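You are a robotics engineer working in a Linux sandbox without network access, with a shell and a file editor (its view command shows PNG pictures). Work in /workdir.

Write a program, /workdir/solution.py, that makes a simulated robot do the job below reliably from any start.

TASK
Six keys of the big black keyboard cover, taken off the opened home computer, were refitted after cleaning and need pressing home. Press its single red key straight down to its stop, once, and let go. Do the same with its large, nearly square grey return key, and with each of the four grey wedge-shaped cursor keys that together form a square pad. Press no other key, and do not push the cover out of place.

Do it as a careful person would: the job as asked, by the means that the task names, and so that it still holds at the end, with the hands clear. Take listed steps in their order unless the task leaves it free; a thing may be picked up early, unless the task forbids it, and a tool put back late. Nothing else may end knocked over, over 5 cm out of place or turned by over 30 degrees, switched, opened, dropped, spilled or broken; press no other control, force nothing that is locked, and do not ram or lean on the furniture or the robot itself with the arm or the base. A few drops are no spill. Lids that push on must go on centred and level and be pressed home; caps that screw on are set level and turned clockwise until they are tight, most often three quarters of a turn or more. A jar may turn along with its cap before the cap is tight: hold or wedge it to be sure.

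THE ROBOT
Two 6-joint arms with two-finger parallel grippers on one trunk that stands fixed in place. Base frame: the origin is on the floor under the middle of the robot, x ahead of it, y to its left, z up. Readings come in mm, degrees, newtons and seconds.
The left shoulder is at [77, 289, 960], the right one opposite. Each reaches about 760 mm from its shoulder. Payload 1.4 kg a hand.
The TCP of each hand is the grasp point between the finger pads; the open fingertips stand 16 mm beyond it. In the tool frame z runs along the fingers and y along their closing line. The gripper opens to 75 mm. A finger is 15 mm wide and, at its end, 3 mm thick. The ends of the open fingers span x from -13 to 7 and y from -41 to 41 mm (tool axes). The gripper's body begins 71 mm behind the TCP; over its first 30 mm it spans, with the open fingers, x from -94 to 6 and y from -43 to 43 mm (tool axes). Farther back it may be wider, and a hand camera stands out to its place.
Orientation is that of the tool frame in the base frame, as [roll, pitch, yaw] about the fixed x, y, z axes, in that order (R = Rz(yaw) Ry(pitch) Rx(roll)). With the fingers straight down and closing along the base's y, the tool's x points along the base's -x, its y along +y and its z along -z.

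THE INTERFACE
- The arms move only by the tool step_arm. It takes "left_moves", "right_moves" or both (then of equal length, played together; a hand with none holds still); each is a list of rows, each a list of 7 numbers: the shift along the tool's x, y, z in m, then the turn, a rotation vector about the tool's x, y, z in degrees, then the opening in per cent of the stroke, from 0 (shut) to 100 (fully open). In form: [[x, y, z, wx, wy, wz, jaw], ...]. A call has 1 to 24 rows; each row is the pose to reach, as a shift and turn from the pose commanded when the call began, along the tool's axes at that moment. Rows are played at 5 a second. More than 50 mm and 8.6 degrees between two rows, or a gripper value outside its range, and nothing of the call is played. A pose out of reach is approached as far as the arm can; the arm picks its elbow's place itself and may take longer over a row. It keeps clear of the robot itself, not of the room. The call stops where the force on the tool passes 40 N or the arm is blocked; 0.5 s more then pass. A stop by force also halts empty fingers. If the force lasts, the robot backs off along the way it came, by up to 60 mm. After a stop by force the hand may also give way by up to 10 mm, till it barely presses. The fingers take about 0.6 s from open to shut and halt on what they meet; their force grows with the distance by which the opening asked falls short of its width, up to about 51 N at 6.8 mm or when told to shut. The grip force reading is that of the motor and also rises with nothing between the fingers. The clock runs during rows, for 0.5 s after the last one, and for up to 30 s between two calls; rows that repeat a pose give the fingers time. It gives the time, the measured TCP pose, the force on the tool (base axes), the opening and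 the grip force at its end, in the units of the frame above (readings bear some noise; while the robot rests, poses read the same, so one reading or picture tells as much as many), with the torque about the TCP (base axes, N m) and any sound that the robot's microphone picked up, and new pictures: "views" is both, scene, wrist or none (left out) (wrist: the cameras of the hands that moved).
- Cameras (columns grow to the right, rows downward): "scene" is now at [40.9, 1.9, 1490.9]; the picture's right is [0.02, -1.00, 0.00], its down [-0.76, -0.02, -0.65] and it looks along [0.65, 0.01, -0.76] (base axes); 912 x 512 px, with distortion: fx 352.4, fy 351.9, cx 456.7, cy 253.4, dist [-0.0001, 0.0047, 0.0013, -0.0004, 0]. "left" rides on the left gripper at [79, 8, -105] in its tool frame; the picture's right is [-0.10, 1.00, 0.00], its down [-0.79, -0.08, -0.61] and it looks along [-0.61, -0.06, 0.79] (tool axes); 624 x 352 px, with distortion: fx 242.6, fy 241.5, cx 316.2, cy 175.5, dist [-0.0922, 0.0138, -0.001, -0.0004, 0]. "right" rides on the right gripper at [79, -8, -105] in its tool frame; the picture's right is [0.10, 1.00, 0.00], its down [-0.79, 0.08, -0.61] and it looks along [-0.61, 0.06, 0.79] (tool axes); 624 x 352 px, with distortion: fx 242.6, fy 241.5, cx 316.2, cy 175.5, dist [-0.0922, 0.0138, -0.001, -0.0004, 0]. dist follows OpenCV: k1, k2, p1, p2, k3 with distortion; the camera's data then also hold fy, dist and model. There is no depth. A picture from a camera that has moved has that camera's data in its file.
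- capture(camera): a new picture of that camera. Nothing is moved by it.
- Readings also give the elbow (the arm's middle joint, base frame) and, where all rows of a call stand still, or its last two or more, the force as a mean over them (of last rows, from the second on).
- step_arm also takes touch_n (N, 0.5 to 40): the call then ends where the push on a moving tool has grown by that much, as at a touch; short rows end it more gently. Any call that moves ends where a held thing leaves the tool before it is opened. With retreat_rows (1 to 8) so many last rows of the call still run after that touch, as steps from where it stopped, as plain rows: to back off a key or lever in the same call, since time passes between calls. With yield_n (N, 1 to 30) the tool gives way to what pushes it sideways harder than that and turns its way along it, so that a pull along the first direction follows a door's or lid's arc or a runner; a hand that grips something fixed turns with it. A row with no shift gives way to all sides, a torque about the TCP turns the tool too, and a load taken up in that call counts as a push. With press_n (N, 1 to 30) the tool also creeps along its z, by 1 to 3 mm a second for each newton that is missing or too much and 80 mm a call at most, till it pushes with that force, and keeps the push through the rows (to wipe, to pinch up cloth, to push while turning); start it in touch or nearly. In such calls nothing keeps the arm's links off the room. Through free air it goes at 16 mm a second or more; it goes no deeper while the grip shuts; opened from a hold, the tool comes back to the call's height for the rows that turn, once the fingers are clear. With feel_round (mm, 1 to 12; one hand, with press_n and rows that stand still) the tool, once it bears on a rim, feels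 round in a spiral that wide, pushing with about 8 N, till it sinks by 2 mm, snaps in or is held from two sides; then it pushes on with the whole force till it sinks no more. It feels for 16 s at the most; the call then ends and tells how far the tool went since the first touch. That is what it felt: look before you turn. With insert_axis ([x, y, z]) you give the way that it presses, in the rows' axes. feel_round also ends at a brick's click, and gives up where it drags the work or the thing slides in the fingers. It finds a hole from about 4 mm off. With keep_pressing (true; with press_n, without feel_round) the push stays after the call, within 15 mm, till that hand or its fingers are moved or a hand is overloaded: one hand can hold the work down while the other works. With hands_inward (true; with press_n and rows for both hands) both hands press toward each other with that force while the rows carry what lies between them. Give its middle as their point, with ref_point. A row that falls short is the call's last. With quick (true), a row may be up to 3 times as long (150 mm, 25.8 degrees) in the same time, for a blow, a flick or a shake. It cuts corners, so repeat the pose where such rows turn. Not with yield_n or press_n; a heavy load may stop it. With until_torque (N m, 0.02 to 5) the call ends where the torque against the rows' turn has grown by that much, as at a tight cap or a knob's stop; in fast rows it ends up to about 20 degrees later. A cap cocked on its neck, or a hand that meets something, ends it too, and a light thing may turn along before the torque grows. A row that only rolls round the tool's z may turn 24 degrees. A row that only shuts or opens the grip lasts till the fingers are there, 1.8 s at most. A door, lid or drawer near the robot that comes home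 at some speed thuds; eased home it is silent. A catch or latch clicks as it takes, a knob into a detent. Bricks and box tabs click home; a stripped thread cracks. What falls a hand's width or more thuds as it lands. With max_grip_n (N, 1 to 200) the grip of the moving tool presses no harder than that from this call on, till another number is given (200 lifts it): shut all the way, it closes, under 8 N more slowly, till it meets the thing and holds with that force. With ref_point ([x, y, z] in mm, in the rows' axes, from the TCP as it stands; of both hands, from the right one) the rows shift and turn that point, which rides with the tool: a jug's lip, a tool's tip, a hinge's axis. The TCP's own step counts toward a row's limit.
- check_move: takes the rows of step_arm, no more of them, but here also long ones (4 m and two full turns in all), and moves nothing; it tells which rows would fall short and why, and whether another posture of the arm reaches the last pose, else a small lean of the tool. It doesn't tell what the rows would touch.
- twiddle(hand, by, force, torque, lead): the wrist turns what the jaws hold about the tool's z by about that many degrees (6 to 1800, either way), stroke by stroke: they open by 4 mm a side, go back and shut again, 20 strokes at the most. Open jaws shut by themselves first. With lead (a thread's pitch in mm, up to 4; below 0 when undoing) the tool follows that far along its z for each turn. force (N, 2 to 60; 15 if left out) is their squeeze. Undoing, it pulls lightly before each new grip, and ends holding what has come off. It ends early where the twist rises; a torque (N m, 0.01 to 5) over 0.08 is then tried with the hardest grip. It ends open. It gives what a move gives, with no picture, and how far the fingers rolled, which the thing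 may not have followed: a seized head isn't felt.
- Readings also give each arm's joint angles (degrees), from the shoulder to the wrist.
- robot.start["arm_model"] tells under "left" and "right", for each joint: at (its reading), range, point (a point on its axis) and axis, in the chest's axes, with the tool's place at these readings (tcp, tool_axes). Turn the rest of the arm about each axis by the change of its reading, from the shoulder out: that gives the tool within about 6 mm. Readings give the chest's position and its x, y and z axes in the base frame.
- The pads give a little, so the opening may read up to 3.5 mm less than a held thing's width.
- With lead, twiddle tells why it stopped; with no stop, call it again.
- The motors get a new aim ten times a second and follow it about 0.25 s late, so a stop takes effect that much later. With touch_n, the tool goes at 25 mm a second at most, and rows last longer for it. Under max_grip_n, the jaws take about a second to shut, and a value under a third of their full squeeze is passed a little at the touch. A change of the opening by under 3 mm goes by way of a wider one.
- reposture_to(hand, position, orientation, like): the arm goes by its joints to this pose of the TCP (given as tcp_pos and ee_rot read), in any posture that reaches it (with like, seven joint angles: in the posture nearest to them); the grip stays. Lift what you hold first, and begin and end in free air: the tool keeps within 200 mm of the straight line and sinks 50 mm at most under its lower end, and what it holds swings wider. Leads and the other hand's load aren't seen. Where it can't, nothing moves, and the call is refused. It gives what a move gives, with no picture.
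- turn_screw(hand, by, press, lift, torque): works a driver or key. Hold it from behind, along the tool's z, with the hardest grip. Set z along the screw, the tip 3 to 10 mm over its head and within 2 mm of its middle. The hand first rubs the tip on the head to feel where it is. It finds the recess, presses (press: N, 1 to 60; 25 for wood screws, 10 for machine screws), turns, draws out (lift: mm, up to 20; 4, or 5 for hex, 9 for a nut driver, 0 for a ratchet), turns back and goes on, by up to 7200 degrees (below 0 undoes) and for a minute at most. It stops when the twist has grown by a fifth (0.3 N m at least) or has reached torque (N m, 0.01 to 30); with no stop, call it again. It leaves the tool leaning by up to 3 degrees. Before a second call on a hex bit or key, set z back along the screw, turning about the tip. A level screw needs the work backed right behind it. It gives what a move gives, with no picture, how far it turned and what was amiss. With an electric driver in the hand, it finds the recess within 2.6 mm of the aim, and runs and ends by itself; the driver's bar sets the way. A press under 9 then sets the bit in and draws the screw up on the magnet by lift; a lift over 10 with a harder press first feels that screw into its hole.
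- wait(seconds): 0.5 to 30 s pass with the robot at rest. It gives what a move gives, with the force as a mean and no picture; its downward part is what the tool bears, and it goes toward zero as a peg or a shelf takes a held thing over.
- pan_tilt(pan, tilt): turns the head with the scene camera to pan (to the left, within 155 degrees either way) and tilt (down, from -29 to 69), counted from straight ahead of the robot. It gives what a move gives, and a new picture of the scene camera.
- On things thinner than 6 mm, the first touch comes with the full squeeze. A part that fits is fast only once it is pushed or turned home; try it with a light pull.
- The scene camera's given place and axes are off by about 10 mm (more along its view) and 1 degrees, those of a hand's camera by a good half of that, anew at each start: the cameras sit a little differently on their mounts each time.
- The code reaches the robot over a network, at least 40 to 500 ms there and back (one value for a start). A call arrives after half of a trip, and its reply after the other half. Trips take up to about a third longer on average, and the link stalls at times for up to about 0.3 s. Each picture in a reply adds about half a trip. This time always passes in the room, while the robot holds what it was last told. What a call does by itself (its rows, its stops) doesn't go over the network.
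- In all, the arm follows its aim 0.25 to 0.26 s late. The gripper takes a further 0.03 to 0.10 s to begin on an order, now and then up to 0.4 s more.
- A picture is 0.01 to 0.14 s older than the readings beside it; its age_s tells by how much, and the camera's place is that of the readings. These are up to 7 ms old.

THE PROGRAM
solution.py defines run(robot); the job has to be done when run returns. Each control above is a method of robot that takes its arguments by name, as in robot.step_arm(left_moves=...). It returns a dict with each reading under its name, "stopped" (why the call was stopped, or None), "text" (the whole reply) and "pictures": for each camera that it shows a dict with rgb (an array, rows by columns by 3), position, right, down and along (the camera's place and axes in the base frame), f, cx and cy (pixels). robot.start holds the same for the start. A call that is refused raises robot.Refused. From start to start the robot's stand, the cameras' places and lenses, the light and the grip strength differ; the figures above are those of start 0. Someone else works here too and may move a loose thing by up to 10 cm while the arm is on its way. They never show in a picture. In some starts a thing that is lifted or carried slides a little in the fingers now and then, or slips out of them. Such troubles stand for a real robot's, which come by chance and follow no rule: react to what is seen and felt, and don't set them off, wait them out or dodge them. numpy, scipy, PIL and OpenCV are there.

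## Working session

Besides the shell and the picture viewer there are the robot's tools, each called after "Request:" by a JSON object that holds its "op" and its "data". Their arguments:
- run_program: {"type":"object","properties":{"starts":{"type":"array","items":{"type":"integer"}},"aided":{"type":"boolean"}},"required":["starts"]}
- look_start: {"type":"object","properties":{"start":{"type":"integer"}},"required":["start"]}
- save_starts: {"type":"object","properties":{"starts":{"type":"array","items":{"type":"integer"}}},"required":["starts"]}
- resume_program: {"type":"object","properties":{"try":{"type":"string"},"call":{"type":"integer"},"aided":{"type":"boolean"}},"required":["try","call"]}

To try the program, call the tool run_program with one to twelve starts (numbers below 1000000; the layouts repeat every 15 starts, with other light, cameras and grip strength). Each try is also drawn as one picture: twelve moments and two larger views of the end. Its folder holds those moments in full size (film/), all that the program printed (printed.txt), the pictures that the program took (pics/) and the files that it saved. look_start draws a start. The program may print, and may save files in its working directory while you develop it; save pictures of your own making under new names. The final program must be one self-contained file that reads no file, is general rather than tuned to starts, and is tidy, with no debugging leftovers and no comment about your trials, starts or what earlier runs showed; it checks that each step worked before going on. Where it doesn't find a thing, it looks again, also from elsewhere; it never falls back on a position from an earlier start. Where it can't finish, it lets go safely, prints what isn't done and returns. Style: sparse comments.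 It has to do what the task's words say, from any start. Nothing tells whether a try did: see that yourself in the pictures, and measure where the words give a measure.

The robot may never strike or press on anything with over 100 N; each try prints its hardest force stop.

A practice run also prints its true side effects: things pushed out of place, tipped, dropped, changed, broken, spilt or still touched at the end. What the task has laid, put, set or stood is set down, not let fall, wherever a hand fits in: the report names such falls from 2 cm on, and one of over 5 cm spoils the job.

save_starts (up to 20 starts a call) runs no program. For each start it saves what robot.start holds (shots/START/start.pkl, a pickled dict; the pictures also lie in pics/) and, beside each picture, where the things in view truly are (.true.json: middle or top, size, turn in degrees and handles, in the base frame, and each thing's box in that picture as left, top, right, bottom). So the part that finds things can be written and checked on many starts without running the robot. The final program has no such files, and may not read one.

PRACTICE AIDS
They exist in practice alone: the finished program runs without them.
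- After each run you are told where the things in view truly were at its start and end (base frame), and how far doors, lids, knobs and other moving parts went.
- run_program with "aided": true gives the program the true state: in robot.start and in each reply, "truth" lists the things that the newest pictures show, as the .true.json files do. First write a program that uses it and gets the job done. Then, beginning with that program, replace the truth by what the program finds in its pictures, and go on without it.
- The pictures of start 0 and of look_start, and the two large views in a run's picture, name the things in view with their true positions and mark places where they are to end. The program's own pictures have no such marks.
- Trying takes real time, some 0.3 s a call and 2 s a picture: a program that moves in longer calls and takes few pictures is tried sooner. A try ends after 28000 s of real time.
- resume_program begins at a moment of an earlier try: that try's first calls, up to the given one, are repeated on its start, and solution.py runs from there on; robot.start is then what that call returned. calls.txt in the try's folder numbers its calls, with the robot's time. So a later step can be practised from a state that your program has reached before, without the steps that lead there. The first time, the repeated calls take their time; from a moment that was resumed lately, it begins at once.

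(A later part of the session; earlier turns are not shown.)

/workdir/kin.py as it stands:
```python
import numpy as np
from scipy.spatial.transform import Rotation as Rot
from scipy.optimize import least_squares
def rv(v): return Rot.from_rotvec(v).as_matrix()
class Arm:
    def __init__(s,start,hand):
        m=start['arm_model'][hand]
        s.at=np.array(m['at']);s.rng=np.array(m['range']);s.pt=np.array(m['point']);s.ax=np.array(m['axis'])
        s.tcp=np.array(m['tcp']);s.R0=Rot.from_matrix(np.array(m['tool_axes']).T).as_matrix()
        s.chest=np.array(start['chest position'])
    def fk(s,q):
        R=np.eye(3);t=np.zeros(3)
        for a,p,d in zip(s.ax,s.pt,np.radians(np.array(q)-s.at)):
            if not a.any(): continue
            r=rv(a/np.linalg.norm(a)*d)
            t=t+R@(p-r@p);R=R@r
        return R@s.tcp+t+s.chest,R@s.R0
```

View /workdir/v/b.png

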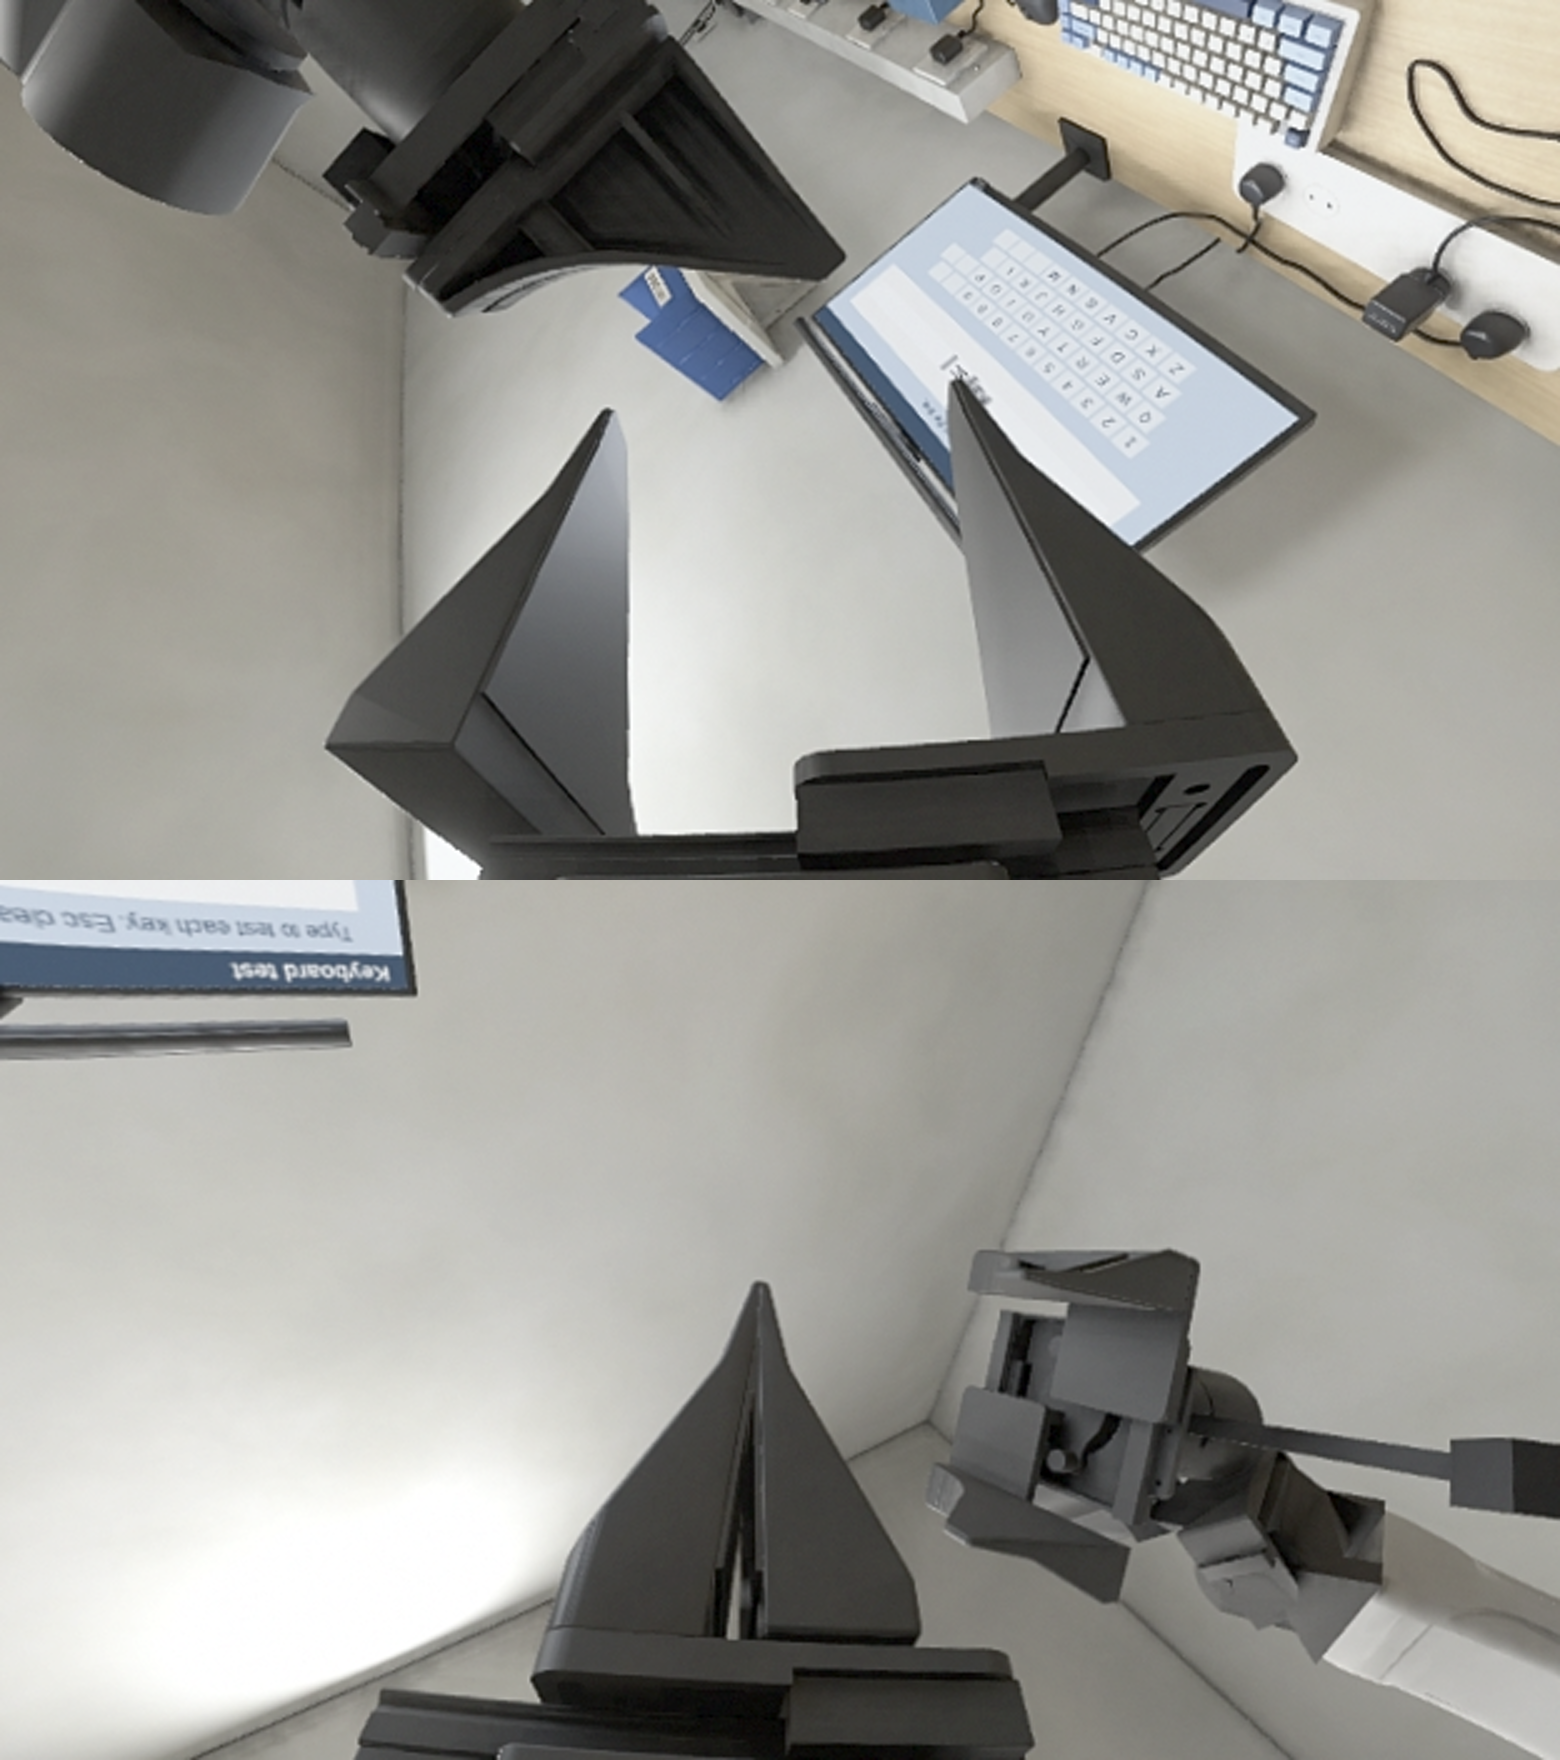

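```bash
cd /workdir; cat > t9.py <<'E'
import pickle
from dev import *
np.set_printoptions(precision=2)
L=pickle.load(open('runs/004_start1/log.pkl','rb'));S=L[0][2]
A={h:Arm(S,h) for h in('left','right')};cmd={}
idx=[0,1,3,4,5,6]
def ik(A,p,R,q0):
    def f(x):
        q=np.zeros(7);q[idx]=x;a,b=A.fk(q);return np.r_[a-p,Rot.from_matrix(b@R.T).as_rotvec()*200]
    return least_squares(f,np.array(q0)[idx]).x
def Jac(A,q):
    p0,R0=A.fk(q);J=[]
    for i in idx:
        d=np.array(q,float);d[i]+=.01;p,R=A.fk(d);J.append(np.r_[(p-p0)/1000,Rot.from_matrix(R@R0.T).as_rotvec()]/np.radians(.01))
    return np.array(J).T
h='left'
for i,(t,k,r) in enumerate(L[1:],1):
    if 'hand' in k: h=k['hand'];cmd[h]=(np.array(k['position'],float),Rot.from_euler('xyz',k['orientation'],degrees=True).as_matrix())
    for hh in A:
        if hh+'_moves' in k:
            h=hh;row=np.array(k[h+'_moves'][-1]);p,R=cmd[h];cmd[h]=(p+R@row[:3]*1000,R@rv(np.radians(row[3:6])))
    q=np.array(r[h+'_joint angles']);qc=ik(A[h],*cmd[h],q)
    F=np.r_[r.get(h+'_mean force',r[h+'_ft_force']),r[h+'_moment']]
    print(i,t[:22].ljust(22),h[0],'qc',qc.round(1),'err',q[idx]-qc,'tau',Jac(A[h],q).T@F,'dp',(np.array(r[h+'_tcp_pos'])-cmd[h][0]).round(1))
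E
python3 t9.py | cut -c1-220
```

```text
1 left                   l qc [-30.6   5.5  89.7  84.8  90.  -30.6] err [ 0.16  0.59  0.43 -0.43  0.4   0.26] tau [ 0.54  0.38  0.54  0.05 -0.37  0.17] dp [ 0.   0.3 -4.1]
2 right                  r qc [-30.6   5.5  89.6  84.9  90.  -30.6] err [ 0.08  0.76 -0.52 -0.35  0.2   0.09] tau [ 0.29 -0.23 -0.7  -0.47 -0.12  0.05] dp [ 3.  -1.9 -1. ]
3 scene                  r qc [-30.6   5.5  89.6  84.9  90.  -30.6] err [ 0.08  0.66 -0.52 -0.25  0.2   0.19] tau [ 0.23 -0.16 -0.92 -0.71 -0.07 -0.01] dp [ 2.7 -2.2 -1. ]
4 up                     l qc [ 23.2  25.1  80.3  70.8 100.4   0. ] err [ 0.05 -0.63  0.48 -0.29 -0.28 -0.1 ] tau [ 0.11  0.72  1.96  1.36 -0.19 -0.04] dp [-1.4 -1.   1.5]
5 view                   l qc [ 21.1  28.5  91.2  56.2 100.2  -0. ] err [ 0.31 -0.57 -0.45  0.66 -0.03  0.  ] tau [ 0.13 -0.47 -0.31  0.05 -0.11  0.07] dp [-0.6 -2.   5.6]
6 up                     l qc [ 23.2  25.1  80.3  70.8 100.4  -0. ] err [-0.35  0.57  0.58 -0.39 -0.18 -0.1 ] tau [ 0.08  0.41  0.26 -0.09 -0.08 -0.01] dp [-1.   1.6 -5.8]
7 up                     l qc [ 26.8  41.9  53.9  80.  100.6   0. ] err [-0.29 -0.53  0.38  0.   -0.22 -0.  ] tau [-0.81  0.96  2.51  2.26  0.13 -0.06] dp [-0.6  1.5  2.2]
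8 view                   l qc [ 25.   44.1  65.9  66.6 100.5   0. ] err [ 0.1  -0.59 -0.01  0.33 -0.09 -0.  ] tau [ 0.12 -0.    0.4   0.47 -0.03 -0.02] dp [-1.1 -1.2  4.5]
9 up                     l qc [ 26.8  41.9  53.9  80.  100.6  -0. ] err [-0.09  0.77  0.58 -0.3  -0.12  0.  ] tau [-0.63  1.41  2.07  1.41  0.1  -0.02] dp [-0.9  0.8 -8. ]
10 up                     l qc [ 22.5  47.2  45.4  80.  100.1  60. ] err [ 0.15 -0.6   0.46  0.    0.04 -0.2 ] tau [-0.13  2.13  3.65  3.19  0.1  -0.57] dp [-1.8 -0.3  3. ]
11 view                   l qc [ 21.1  52.1  52.2  71.5 100.2  60. ] err [ 0.19 -1.51  0.78 -0.43 -0.14 -0.1 ] tau [ 0.32 -0.96 -0.64 -0.12 -0.15  0.03] dp [-0.3 -1.9  9. ]
12 up                     l qc [ 22.5  47.2  45.4  80.  100.1  60. ] err [-0.25  0.7   0.36 -0.1   0.04 -0.1 ] tau [ 0.04  1.84  2.58  2.01  0.04 -0.34] dp [-0.7  2.4 -7.1]
13 up                     l qc [25.9 52.5 38.  72.9 99.7 70. ] err [-0.21 -0.47  0.3  -0.16  0.08 -0.2 ] tau [-0.08 -2.04 -3.05 -2.77  0.03  0.39] dp [0.7 2.4 3. ]
14 view                   l qc [24.6 60.4 38.  69.9 99.9 70. ] err [ 0.18 -1.25  1.   -0.47 -0.03  0.  ] tau [ 0.21  1.03  1.98  2.01 -0.08 -0.33] dp [-1.3 -1.8  6.3]
15 up                     l qc [25.9 52.5 38.  72.9 99.7 70. ] err [-0.21  0.93 -0.   -0.06 -0.12 -0.1 ] tau [-0.55 -0.45 -1.85 -2.26  0.19  0.43] dp [ 0.4  1.5 -7.8]
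16 up                     l qc [27.5 54.7 38.  61.4 99.9 70. ] err [-0.18 -0.53 -0.5   0.88 -0.11  0.1 ] tau [-0.1   1.77  3.02  2.98 -0.   -0.54] dp [-0.5  1.8  7.2]
17 view                   l qc [26.2 62.2 38.  58.3 99.9 70. ] err [ 0.19 -0.48 -0.4   0.57 -0.08  0.1 ] tau [ 0.1  -0.3  -0.05  0.14 -0.01 -0.05] dp [-0.8 -2.   7.1]
18 up                     l qc [27.5 54.7 38.  61.4 99.9 70. ] err [-0.18  0.77  0.6  -0.72 -0.21 -0.1 ] tau [-0.27 -0.8  -1.98 -2.16  0.08  0.34] dp [ 0.8  1.  -9.7]
19 up                     l qc [ 28.2  57.3  38.   48.4 100.7  70. ] err [-0.24 -1.06 -0.3   0.52 -0.04 -0.  ] tau [ 0.58 -1.45 -1.35 -0.86 -0.19  0.25] dp [ 0.4  2.2 11.9]
20 view                   l qc [ 27.   64.3  38.   45.2 100.5  70. ] err [ 0.1  -0.94  0.6  -0.19  0.02 -0.  ] tau [ 0.4   1.18  2.39  2.39 -0.11 -0.39] dp [-0.4 -0.8  6.5]
21 up                     l qc [ 28.2  57.3  38.   48.4 100.7  70. ] err [-0.14  0.74  0.2  -0.28 -0.14 -0.1 ] tau [-0.85 -1.28 -2.99 -3.12  0.23  0.53] dp [ 0.5  1.1 -8.9]
22 up                     l qc [  32.8   56.7   38.    60.3  102.1 -100. ] err [-0.16  0.95 -0.1  -0.15 -0.29  0.2 ] tau [-0.47  1.97  1.73  1.02 -0.1   0.29] dp [ 0.7  1.  -8.3]
23 view                   l qc [  31.3   64.    38.    57.   101.3 -100. ] err [ 0.1  -1.29  0.9  -0.38  0.06  0.  ] tau [ 0.12 -0.33  0.18  0.44  0.03  0.12] dp [-0.6 -1.2  8.8]
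24 up                     l qc [  32.8   56.7   38.    60.3  102.1 -100. ] err [-0.06  1.05 -0.4   0.35 -0.39 -0.1 ] tau [-0.12  1.4   1.7   1.34 -0.09  0.22] dp [-0.3 -0.2 -8.5]
25 up                     l qc [  34.4   54.8   38.    77.3  102.  -100. ] err [-0.15  0.91 -0.2  -0.44 -0.25 -0.2 ] tau [ 1.03 -0.84 -2.06 -2.25 -0.2  -0.42] dp [ 1.6 -0.8 -7.3]
26 view                   l qc [  32.8   62.6   38.    74.   101.2 -100. ] err [ 0.21 -0.87  0.8  -0.08  0.1  -0.1 ] tau [-0.69  1.31  2.2   2.07  0.03  0.38] dp [-2.2 -1.   4.1]
27 up                     l qc [  34.4   54.8   38.    77.3  102.  -100. ] err [-0.25  0.61  0.3  -0.14 -0.35 -0.1 ] tau [ 0.85 -0.71 -1.89 -2.07 -0.16 -0.38] dp [-0.1  1.1 -7. ]
28 left                   l qc [-30.6   5.5  89.7  84.8  90.  -30.6] err [ 0.16  0.59 -0.47 -0.53  0.5  -0.04] tau [ 0.24 -0.41 -1.56 -1.03  0.07 -0.15] dp [ 3.2  2.5 -0.7]
29 up                     r qc [  33.9   56.7   38.    57.7   88.  -105. ] err [ 0.58 -0.72  0.2  -0.35  0.15  0.1 ] tau [-0.07  2.18  3.67  3.45  0.02  0.61] dp [-2.8  6.1  6.8]
30 view                   r qc [  34.1   64.4   38.    52.    87.8 -105. ] err [-0.13 -0.69  0.7  -0.5   0.19 -0.  ] tau [-0.33  0.46  0.92  0.88  0.13  0.2 ] dp [ 0.8 -1.1  4.6]
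31 up                     r qc [  33.9   56.7   38.    57.7   88.  -105. ] err [-0.02  2.08 -1.8   0.75  0.05 -0.  ] tau [ 0.76 -1.24 -3.09 -3.37 -0.33 -0.6 ] dp [  1.    0.3 -11.6]
32 up                     r qc [  37.8   57.3   38.    59.4   88.8 -105. ] err [-0.05  0.56 -0.2  -0.28 -0.19  0.1 ] tau [-0.2   0.12  0.5   0.57  0.05  0.17] dp [ 0.8  0.5 -4. ]
33 view                   r qc [  38.    65.1   38.    53.3   88.5 -105. ] err [-0.07 -0.97  0.7   0.26 -0.04  0.1 ] tau [-0.36  0.75  1.58  1.6   0.14  0.31] dp [-1.9 -1.9  5. ]
34 up                     r qc [  37.8   57.3   38.    59.4   88.8 -105. ] err [-0.05  1.46 -0.9  -0.08 -0.19  0.1 ] tau [ 0.77 -1.81 -3.29 -3.25 -0.27 -0.52] dp [ 1.5  0.9 -9.5]
35 up                     r qc [  41.9   57.4   38.    58.5   89.5 -105. ] err [-0.17  1.34 -0.9   0.53 -0.33  0.1 ] tau [ 0.56 -1.18 -2.51 -2.6  -0.17 -0.5 ] dp [ 0.4 -1.2 -9.2]
36 view                   r qc [  41.9   65.1   38.    52.4   89.2 -105. ] err [-0.1  -0.78  0.5  -0.21 -0.04  0.1 ] tau [-0.43  0.36  0.93  1.01  0.16  0.19] dp [ 0.2 -0.9  5.6]
37 up                     r qc [  41.9   57.4   38.    58.5   89.5 -105. ] err [-0.07  1.64 -1.    0.43 -0.13  0.1 ] tau [ 0.22 -0.44 -1.86 -2.22 -0.13 -0.4 ] dp [ -0.   -0.2 -11.9]
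38 up                     r qc [  48.9   55.2   38.    63.2   91.  -105. ] err [-0.02  0.29  0.9  -0.77 -0.48 -0.  ] tau [-0.42  2.66  3.27  2.6  -0.05  0.55] dp [-0.7  0.3 -7.3]
39 view                   r qc [  48.8   62.9   38.    57.6   90.7 -105. ] err [ 0.11 -0.34 -0.3   0.57 -0.06  0.1 ] tau [-0.25  0.86  1.67  1.68  0.1   0.33] dp [-1.7  0.3  3.9]
40 up                     r qc [  48.9   55.2   38.    63.2   91.  -105. ] err [-0.02  1.59 -1.    0.93 -0.28  0.  ] tau [-0.38  1.61  1.68  1.21 -0.02  0.22] dp [ -1.6  -0.5 -11.9]
41 up                     r qc [  56.    55.4   38.    62.2   92.3 -105. ] err [ 0.03  0.66  0.3  -0.15 -0.22  0.1 ] tau [ 0.62 -0.52 -1.29 -1.38 -0.23 -0.25] dp [-1.  -0.3 -7.5]
42 view                   r qc [  55.7   63.2   38.    56.7   91.9 -105. ] err [ 0.14 -1.16  1.2  -0.48 -0.04  0.1 ] tau [-0.21  1.09  2.18  2.16  0.08  0.41] dp [-1.6 -0.5  5.8]
43 up                     r qc [  56.    55.4   38.    62.2   92.3 -105. ] err [-0.17  0.76  0.8  -0.55 -0.12  0.1 ] tau [ 0.35  0.35 -0.56 -0.98 -0.18 -0.13] dp [  0.2  -1.8 -11.3]
44 up                     r qc [25.5 57.7 38.  51.1 85.8 70. ] err [ 0.06 -0.52 -0.2   0.29  0.29 -0.2 ] tau [ 0.8   1.29  2.27  2.19 -0.27 -0.41] dp [-0.6 -0.2  5.7]
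45 view                   r qc [26.2 65.4 38.  45.1 86.4 70. ] err [-0.06 -1.08  0.8   0.17 -0.13 -0.1 ] tau [ 0.36  0.82  1.79  1.82 -0.22 -0.31] dp [-1.3 -1.2  6.5]
46 up                     r qc [25.5 57.7 38.  51.1 85.8 70. ] err [ 0.26  1.88 -2.    1.19  0.19  0.  ] tau [ 0.05 -1.23 -2.93 -3.17  0.14  0.5 ] dp [-0.7  1.7 -9.2]
47 up                     r qc [ 35.5  56.6  38.   46.8  87.7 -60. ] err [-0.23  1.08 -0.4   0.48 -0.34  0.3 ] tau [ 0.1  -0.34 -1.62 -1.92 -0.1  -0.24] dp [-0.7 -1.9 -9.9]
48 view                   r qc [ 35.7  64.2  38.   41.2  87.5 -60. ] err [-0.09 -1.23  1.3  -0.17  0.02  0.1 ] tau [-0.52  1.03  2.1   2.08  0.21  0.29] dp [-1.7 -2.1  4.8]
49 up                     r qc [ 35.5  56.6  38.   46.8  87.7 -60. ] err [-0.03  1.18 -0.1   0.08 -0.14  0.1 ] tau [-0.21  2.18  2.11  1.41  0.    0.26] dp [ -0.7  -0.8 -12.3]
50 view                   r qc [ 35.7  64.2  38.   41.2  87.5 -60. ] err [-0.19 -1.43  1.8  -1.07  0.02  0.  ] tau [ 0.04 -0.57 -0.01  0.33  0.04  0.08] dp [ 0.4 -2.1  6.3]
51 wait                   r qc [ 35.7  64.2  38.   41.2  87.5 -60. ] err [-0.19 -1.43  1.8  -1.07  0.02  0.  ] tau [ 0.03 -0.53 -0.13  0.16  0.04  0.03] dp [ 0.4 -2.1  6.2]
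52 wait                   r qc [ 35.7  64.2  38.   41.2  87.5 -60. ] err [-0.19 -1.43  1.8  -1.07  0.02  0.  ] tau [ 0.05 -0.39 -0.03  0.2   0.03  0.01] dp [ 0.3 -2.1  6.1]
53 wait                   r qc [ 35.7  64.2  38.   41.2  87.5 -60. ] err [-0.19 -1.43  1.8  -1.07  0.02  0.  ] tau [-0.08 -0.67 -0.2   0.14  0.11  0.03] dp [ 0.3 -2.1  6. ]
54 wait                   r qc [ 35.7  64.2  38.   41.2  87.5 -60. ] err [-0.19 -1.43  1.8  -1.07  0.02  0.  ] tau [-0.19 -0.36 -0.02  0.21  0.08  0.03] dp [ 0.3 -2.1  6. ]
55 wait                   r qc [ 35.7  64.2  38.   41.2  87.5 -60. ] err [-0.19 -1.43  1.8  -1.07  0.02  0.  ] tau [ 0.11 -0.34  0.02  0.24  0.01  0.05] dp [ 0.3 -2.1  5.9]
56 wait                   r qc [ 35.7  64.2  38.   41.2  87.5 -60. ] err [-0.19 -1.43  1.8  -1.07  0.02  0.  ] tau [-0.08 -0.29  0.05  0.25  0.05  0.04] dp [ 0.3 -2.1  5.8]
57 wait                   r qc [ 35.7  64.2  38.   41.2  87.5 -60. ] err [-0.19 -1.43  1.8  -1.07  0.02  0.  ] tau [-0.01 -0.44 -0.07  0.16  0.06  0.04] dp [ 0.3 -2.   5.4]
58 wait                   r qc [ 35.7  64.2  38.   41.2  87.5 -60. ] err [-0.19 -1.43  1.8  -1.07  0.02  0.  ] tau [ 0.1  -0.55 -0.15  0.13  0.03  0.01] dp [ 0.3 -2.   5.3]
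59 wait                   r qc [ 35.7  64.2  38.   41.2  87.5 -60. ] err [-0.19 -1.43  1.8  -1.07  0.02  0.  ] tau [-0.19 -0.61 -0.16  0.15  0.11  0.04] dp [ 0.3 -2.   5.3]
60 wait                   r qc [ 35.7  64.2  38.   41.2  87.5 -60. ] err [-0.19 -1.43  1.8  -1.07  0.02  0.  ] tau [-0.02 -0.36  0.02  0.26  0.06  0.04] dp [ 0.2 -2.1  5.2]
61 wait                   r qc [ 35.7  64.2  38.   41.2  87.5 -60. ] err [-0.19 -1.33  1.8  -1.07  0.02 -0.  ] tau [-0.03 -0.25  0.06  0.23  0.04  0.07] dp [ 0.2 -2.1  5.1]
62 wait                   r qc [ 35.7  64.2  38.   41.2  87.5 -60. ] err [-0.19 -1.33  1.8  -1.07  0.02 -0.  ] tau [-0.02 -0.34  0.    0.21  0.05  0.03] dp [ 0.2 -2.1  5. ]
63 step [ 0.3  0.3 -2. ]  r qc [ 35.7  64.4  38.1  40.9  87.5 -60. ] err [-0.2  -1.5   1.69 -0.99  0.02 -0.01] tau [0.02 0.11 0.28 0.31 0.03 0.07] dp [ 0.2 -1.8  7. ]
64 step [ 0.3  0.3 -2. ]  r qc [ 35.7  64.6  38.2  40.6  87.5 -60. ] err [-0.11 -1.18  1.49 -0.71  0.01 -0.01] tau [-0.24  1.08  1.9   1.78  0.13  0.31] dp [-0.2 -1.7  4.7]
65 step [ 0.3  0.3 -2. ]  r qc [ 35.7  64.8  38.3  40.3  87.5 -60. ] err [-0.12 -1.36  1.49 -0.93  0.01 -0.02] tau [-0.28 -0.81 -0.84 -0.59  0.1  -0.08] dp [ 0.5 -1.2  6.8]
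66 step [ 0.3  0.3 -2. ]  r qc [ 35.7  64.9  38.4  40.1  87.5 -60. ] err [-0.12 -1.44  1.41 -0.66  0.01 -0.03] tau [0.26 0.13 0.69 0.8  0.01 0.13] dp [ 0.2 -1.6  8.3]
67 step [ 0.3  0.3 -2. ]  r qc [ 35.7  65.1  38.5  39.8  87.5 -60. ] err [-0.13 -1.43  1.33 -0.7   0.   -0.03] tau [ 0.41 -0.52 -0.16  0.12 -0.04  0.01] dp [ 0.5 -1.4  8.3]
68 step [ 0.3  0.3 -2. ]  r qc [ 35.7  65.3  38.5  39.5  87.5 -60. ] err [-0.14 -1.23  1.36 -0.53 -0.   -0.04] tau [-0.05  0.55  1.52  1.59  0.1   0.24] dp [-0.4 -1.4  6. ]
69 step [ 0.3  0.3 -2. ]  r qc [ 35.7  65.5  38.6  39.3  87.5 -60. ] err [-0.05 -1.32  1.4  -0.88 -0.01 -0.04] tau [-0.96  1.25  2.63  2.55  0.38  0.33] dp [ 0.5 -0.8  7.4]
70 step [ 0.3  0.3 -2. ]  r qc [ 35.8  65.7  38.6  39.   87.5 -59.9] err [-0.05 -1.43  1.35 -0.72 -0.01 -0.05] tau [-0.16  0.79  1.39  1.3   0.11  0.18] dp [ 0.2 -0.7  8.6]
71 wait                   r qc [ 35.8  65.7  38.6  39.   87.5 -59.9] err [-0.05 -1.43  1.35 -0.72 -0.01 -0.05] tau [-0.34  0.2   0.93  1.04  0.15  0.13] dp [ 0.2 -0.7  8.6]
72 wait                   r qc [ 35.8  65.7  38.6  39.   87.5 -59.9] err [-0.05 -1.43  1.35 -0.72 -0.01 -0.05] tau [-0.33  0.03  0.87  1.08  0.2   0.16] dp [ 0.2 -0.7  8.5]
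73 wait                   r qc [ 35.8  65.7  38.6  39.   87.5 -59.9] err [-0.05 -1.43  1.35 -0.72 -0.01 -0.05] tau [-0.22  0.07  0.84  1.01  0.17  0.13] dp [ 0.2 -0.6  8.4]
74 step [-0.3 -0.3  2. ]  r qc [ 35.7  65.5  38.6  39.3  87.5 -60. ] err [-0.05 -1.22  1.4  -0.98 -0.01 -0.04] tau [-0.45  0.4   1.09  1.13  0.17  0.12] dp [ 0.5 -0.3  6.5]
75 step [-0.3 -0.3  2. ]  r qc [ 35.7  65.3  38.5  39.5  87.5 -60. ] err [-0.14 -1.03  1.46 -1.23 -0.   -0.04] tau [-0.53  0.86  1.23  1.04  0.19  0.16] dp [ 0.9 -0.4  4.6]
76 step [-0.3 -0.3  2. ]  r qc [ 35.7  65.1  38.5  39.8  87.5 -60. ] err [-0.13 -0.83  1.43 -1.2   0.   -0.03] tau [-0.62  1.87  2.48  2.01  0.24  0.31] dp [ 0.8 -0.8  2.6]
77 step [-0.3 -0.3  2. ]  r qc [ 35.7  64.9  38.4  40.1  87.5 -60. ] err [-0.12 -0.64  1.51 -1.46  0.01 -0.03] tau [-0.19  0.65  0.68  0.47  0.01  0.08] dp [ 1.1 -0.5  0.9]
78 step [-0.3 -0.3  2. ]  r qc [ 35.7  64.8  38.3  40.3  87.5 -60. ] err [-0.12 -0.46  1.49 -1.23  0.01 -0.02] tau [-0.4   1.44  1.94  1.6   0.15  0.27] dp [ 0.3 -1.3 -1.7]
79 step [-0.3 -0.3  2. ]  r qc [ 35.7  64.6  38.2  40.6  87.5 -60. ] err [-0.11 -0.28  0.09 -0.41  0.01 -0.01] tau [-0.01  0.97  1.8   1.71  0.06  0.27] dp [1.8 0.2 4.2]
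80 step [-0.3 -0.3  2. ]  r qc [ 35.7  64.4  38.1  40.9  87.5 -60. ] err [-0.1  -0.2   0.09 -0.49  0.02 -0.01] tau [ 0.08 -0.38 -0.07  0.11  0.02  0.04] dp [1.7 0.6 2.7]
81 step [-0.3 -0.3  2. ]  r qc [ 35.7  64.2  38.   41.2  87.5 -60. ] err [-0.09 -0.03 -0.   -0.17  0.02 -0.  ] tau [-0.13  1.61  2.    1.62  0.06  0.27] dp [ 1.1 -0.8  0.6]
82 wait                   r qc [ 35.7  64.2  38.   41.2  87.5 -60. ] err [-0.09 -0.03 -0.   -0.17  0.02 -0.  ] tau [-0.29  1.25  1.87  1.65  0.12  0.27] dp [ 1.1 -0.7  0.6]
83 wait                   r qc [ 35.7  64.2  38.   41.2  87.5 -60. ] err [-0.09 -0.03 -0.1  -0.17  0.02 -0.  ] tau [-0.3   1.16  1.74  1.54  0.14  0.19] dp [ 1.2 -0.7  0.7]
84 wait                   r qc [ 35.7  64.2  38.   41.2  87.5 -60. ] err [-0.09 -0.03 -0.1  -0.17  0.02 -0.  ] tau [-0.12  1.17  1.73  1.51  0.07  0.23] dp [ 1.2 -0.7  0.8]
85 step [ 1.4 -1.4 -0. ]  r qc [ 35.5  64.4  37.7  41.3  87.4 -60.2] err [ 0.01 -0.21 -0.15 -0.15  0.15  0.16] tau [-0.21  1.23  1.92  1.74  0.11  0.3 ] dp [0.8 0.2 3.4]
86 step [ 1.4 -1.4 -0. ]  r qc [ 35.3  64.6  37.3  41.5  87.2 -60.3] err [ 0.12 -0.39  0.21 -0.33  0.27  0.33] tau [-0.25  0.18  0.68  0.77  0.13  0.13] dp [-0.1  0.9  3.4]
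87 step [ 1.4 -1.4 -0. ]  r qc [ 35.1  64.8  36.9  41.7  87.1 -60.5] err [ 0.22 -0.58  0.58 -0.52  0.29  0.39] tau [ 0.04 -0.01  0.34  0.44  0.06  0.09] dp [-0.7  1.   3.5]
88 step [ 1.4 -1.4 -0. ]  r qc [ 34.9  65.   36.5  41.9  87.  -60.7] err [ 0.32 -0.78  0.97 -0.61  0.41  0.55] tau [ 0.45  0.96  1.72  1.64 -0.02  0.3 ] dp [-1.8  1.5  3.6]
89 step [ 1.4 -1.4 -0. ]  r qc [ 34.7  65.2  36.1  42.1  86.9 -60.8] err [ 0.23 -0.69  0.77 -0.62  0.43  0.52] tau [-0.04  0.73  1.09  0.98  0.11  0.2 ] dp [-1.1  1.6  4.6]
90 step [ 1.4 -1.4 -0. ]  r qc [ 34.5  65.4  35.7  42.3  86.7 -61. ] err [ 0.23 -0.7   0.59 -0.53  0.45  0.48] tau [-0.13  1.09  1.82  1.71  0.11  0.32] dp [-0.3  1.8  5. ]
91 step [ 1.4 -1.4 -0. ]  r qc [ 34.3  65.6  35.3  42.5  86.6 -61.1] err [ 0.23 -0.83  0.82 -0.65  0.37  0.44] tau [-0.2   1.09  1.83  1.76  0.14  0.31] dp [-0.7  1.2  5.3]
92 step [ 1.4 -1.4 -0. ]  r qc [ 34.1  65.9  34.8  42.8  86.5 -61.3] err [ 0.13 -0.66  0.47 -0.58  0.39  0.41] tau [-0.22  1.18  1.87  1.77  0.15  0.34] dp [0.5 1.4 6. ]
93 wait                   r qc [ 34.1  65.9  34.8  42.8  86.5 -61.3] err [ 0.13 -0.66  0.47 -0.58  0.39  0.41] tau [-0.16  1.07  1.93  1.91  0.12  0.35] dp [0.6 1.3 6. ]
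94 wait                   r qc [ 34.1  65.9  34.8  42.8  86.5 -61.3] err [ 0.13 -0.66  0.47 -0.58  0.39  0.41] tau [-0.03  1.05  1.87  1.83  0.11  0.36] dp [0.7 1.3 6. ]
95 wait                   r qc [ 34.1  65.9  34.8  42.8  86.5 -61.3] err [ 0.13 -0.66  0.37 -0.58  0.39  0.41] tau [-0.06  0.89  1.68  1.69  0.09  0.36] dp [0.7 1.3 6. ]
96 step [-1.4  1.4  0. ]  r qc [ 34.3  65.6  35.3  42.5  86.6 -61.1] err [ 0.03 -0.43 -0.18 -0.15  0.27  0.24] tau [-0.47 -0.09  0.5   0.72  0.2   0.13] dp [1.3 0.7 6.3]
97 step [-1.4  1.4  0. ]  r qc [ 34.5  65.4  35.7  42.3  86.7 -61. ] err [-0.07 -0.1  -0.61  0.07  0.15  0.18] tau [-0.02 -0.88 -0.75 -0.44  0.03 -0.01] dp [2.  0.1 6.1]
98 step [-1.4  1.4  0. ]  r qc [ 34.7  65.2  36.1  42.1  86.9 -60.8] err [-0.17  0.11 -0.73  0.18  0.13  0.02] tau [-0.44 -0.87 -0.98 -0.77  0.12 -0.16] dp [ 1.9 -1.2  3.3]
99 step [-1.4  1.4  0. ]  r qc [ 34.9  65.   36.5  41.9  87.  -60.7] err [-0.28  0.32 -0.73  0.29  0.01 -0.15] tau [-0.04 -0.63 -0.75 -0.6   0.01 -0.14] dp [ 2.6 -2.4  1. ]
100 step [-1.4  1.4  0. ]  r qc [ 35.1  64.8  36.9  41.7  87.1 -60.5] err [-0.18  0.52 -0.12 -0.02 -0.11 -0.21] tau [-0.32  0.18 -0.24 -0.44  0.05 -0.11] dp [ 0.2 -0.9 -4.3]
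101 step [-1.4  1.4  0. ]  r qc [ 35.3  64.6  37.3  41.5  87.2 -60.3] err [-0.18  0.71  0.01 -0.13 -0.13 -0.27] tau [-0.08 -0.56 -1.47 -1.56 -0.1  -0.32] dp [-0.1 -1.5 -7.1]
102 step [-1.4  1.4  0. ]  r qc [ 35.5  64.4  37.7  41.3  87.4 -60.2] err [-0.09  0.89  0.05 -0.05 -0.25 -0.24] tau [ 0.02 -0.59 -1.54 -1.62 -0.1  -0.3 ] dp [-0.5 -1.8 -9.6]
103 step [-1.4  1.4  0. ]  r qc [ 35.7  64.2  38.   41.2  87.5 -60. ] err [-0.19  0.87  0.3  -0.17 -0.18 -0.3 ] tau [-0.44 -0.11 -0.82 -0.98  0.04 -0.21] dp [ -1.2  -2.1 -10.6]
104 wait                   r qc [ 35.7  64.2  38.   41.2  87.5 -60. ] err [-0.09  0.87  0.3  -0.17 -0.18 -0.3 ] tau [-0.15 -0.2  -0.88 -1.   -0.05 -0.2 ] dp [ -1.2  -2.  -10.5]
105 wait                   r qc [ 35.7  64.2  38.   41.2  87.5 -60. ] err [-0.09  0.87  0.3  -0.17 -0.18 -0.3 ] tau [-0.12 -0.23 -0.92 -1.04 -0.04 -0.2 ] dp [ -1.3  -2.  -10.4]
106 wait                   r qc [ 35.7  64.2  38.   41.2  87.5 -60. ] err [-0.09  0.77  0.3  -0.17 -0.18 -0.3 ] tau [-0.2  -0.18 -0.86 -1.   -0.02 -0.2 ] dp [ -1.3  -1.9 -10.3]
107 step [1.4 1.4 0.4]     r qc [ 35.7  65.3  35.8  42.3  87.5 -60. ] err [-0.12 -0.3   0.78 -0.58 -0.2  -0.23] tau [-0.36  0.97  1.13  0.88  0.07  0.09] dp [ 0.3 -0.8 -0.1]
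108 step [1.4 1.4 0.4]     r qc [ 35.8  66.5  33.4  43.5  87.5 -59.9] err [-0.16 -1.29  1.5  -1.2  -0.21 -0.25] tau [-0.63  0.59  1.54  1.67  0.22  0.24] dp [1.3 0.  7.5]
109 step [1.4 1.4 0.4]     r qc [ 35.8  67.9  30.6  44.9  87.5 -59.9] err [-0.09 -0.55  0.36 -0.6  -0.23 -0.28] tau [-0.58  1.21  1.88  1.87  0.19  0.24] dp [1.9 0.6 5.3]
110 step [1.4 1.4 0.4]     r qc [ 35.8  69.5  27.3  46.6  87.6 -59.9] err [-0.12 -1.47  2.26 -1.58 -0.25 -0.2 ] tau [0.19 0.76 1.56 1.74 0.01 0.24] dp [ 1.2 -0.1  5.6]
111 step [1.4 1.4 0.4]     r qc [ 35.9  71.6  22.9  48.8  87.6 -59.9] err [-0.15 -1.84  2.78 -1.83 -0.27 -0.23] tau [-0.69  0.25  0.98  1.33  0.26  0.16] dp [ 1.3 -0.2  6.3]
112 step [1.4 1.4 0.4]     r qc [ 35.9  76.1  13.8  53.5  87.6 -59.9] err [-0.18 -3.04  5.45 -3.15 -0.29 -0.25] tau [-0.55 -0.19  0.2   0.51  0.17  0.  ] dp [ 1.6 -0.5  4.9]
113 step [1.4 1.4 0.4]     r qc [ 35.9  76.2  13.8  53.1  87.6 -59.9] err [-0.21 -3.09  5.45 -2.83 -0.29 -0.24] tau [-0.81 -0.74 -0.2   0.26  0.25 -0.05] dp [ 0.2 -1.8  4.5]
114 step [1.4 1.4 0.4]     r qc [ 35.9  76.2  13.8  52.8  87.6 -59.9] err [-0.24 -3.14  5.45 -2.5  -0.3  -0.23] tau [ 0.28 -0.04  0.29  0.54 -0.1   0.05] dp [-1.2 -3.2  4.1]
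115 wait                   r qc [ 35.9  76.2  13.8  52.8  87.6 -59.9] err [-0.24 -3.14  5.45 -2.5  -0.3  -0.23] tau [-0.22 -0.19  0.13  0.39  0.05 -0.02] dp [-1.3 -3.1  4.1]
116 wait                   r qc [ 35.9  76.2  13.8  52.8  87.6 -59.9] err [-0.24 -3.14  5.45 -2.5  -0.3  -0.23] tau [-0.11 -0.21  0.11  0.36  0.04 -0.02] dp [-1.3 -3.1  4.1]
117 wait                   r qc [ 35.9  76.2  13.8  52.8  87.6 -59.9] err [-0.24 -3.14  5.45 -2.5  -0.3  -0.23] tau [-0.27 -0.3   0.06  0.35  0.12 -0.01] dp [-1.3 -3.1  4. ]
118 step [-1.4 -1.4 -0.4]  r qc [ 35.9  76.2  13.8  53.1  87.6 -59.9] err [-0.21 -3.69  8.95 -4.23 -0.29 -0.24] tau [ 0.22  0.5  -0.24 -0.78 -0.16 -0.16] dp [-3.3 -3.8 -9. ]
119 step [-1.4 -1.4 -0.4]  r qc [ 35.9  76.1  13.8  53.5  87.6 -59.9] err [-0.18 -5.74 13.65 -6.75 -0.29 -0.25] tau [ 0.1  -0.84 -1.6  -1.81 -0.11 -0.34] dp [ -4.7  -4.3 -11.9]
120 step [-1.4 -1.4 -0.4]  r qc [ 35.9  71.6  22.9  48.8  87.6 -59.9] err [-0.15 -2.84  7.78 -3.83 -0.27 -0.23] tau [ 0.12 -0.62 -1.41 -1.58 -0.16 -0.28] dp [ -4.6  -4.5 -12.1]
121 step [-1.4 -1.4 -0.4]  r qc [ 35.8  69.5  27.3  46.6  87.6 -59.9] err [-0.12 -2.27  6.66 -3.28 -0.25 -0.2 ] tau [ 0.14 -0.61 -1.6  -1.78 -0.14 -0.3 ] dp [ -4.7  -4.3 -12.2]
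122 step [-1.4 -1.4 -0.4]  r qc [ 35.8  67.9  30.6  44.9  87.5 -59.9] err [-0.19 -1.75  5.46 -2.7  -0.23 -0.28] tau [ 0.88 -1.91 -3.41 -3.31 -0.42 -0.54] dp [ -4.   -4.6 -11.4]
123 step [-1.4 -1.4 -0.4]  r qc [ 35.8  66.5  33.4  43.5  87.5 -59.9] err [-0.16 -1.09  4.3  -2.1  -0.21 -0.15] tau [ 1.04 -0.72 -1.78 -1.86 -0.38 -0.27] dp [ -4.2  -3.9 -12.2]
124 step [-1.4 -1.4 -0.4]  r qc [ 35.7  65.3  35.8  42.3  87.5 -60. ] err [-0.12 -0.6   3.28 -1.58 -0.2  -0.13] tau [-0.25 -0.46 -1.64 -1.79 -0.07 -0.33] dp [ -3.9  -3.6 -11.3]
125 step [-1.4 -1.4 -0.4]  r qc [ 35.7  64.2  38.   41.2  87.5 -60. ] err [-0.09 -1.03  3.9  -1.77 -0.18 -0.1 ] tau [ 0.03 -0.77 -1.78 -1.73 -0.11 -0.28] dp [ -5.   -4.1 -10.9]
126 wait                   r qc [ 35.7  64.2  38.   41.2  87.5 -60. ] err [-0.09 -1.03  3.9  -1.77 -0.18 -0.1 ] tau [ 0.21 -0.81 -1.82 -1.76 -0.13 -0.29] dp [ -5.   -4.1 -10.9]
127 wait                   r qc [ 35.7  64.2  38.   41.2  87.5 -60. ] err [-0.09 -1.03  3.9  -1.77 -0.18 -0.1 ] tau [ 0.29 -0.71 -1.76 -1.74 -0.16 -0.25] dp [ -5.   -4.2 -10.8]
128 wait                   r qc [ 35.7  64.2  38.   41.2  87.5 -60. ] err [-0.09 -1.03  3.9  -1.77 -0.18 -0.1 ] tau [ 0.25 -0.79 -1.82 -1.77 -0.18 -0.26] dp [ -5.   -4.2 -10.8]
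```

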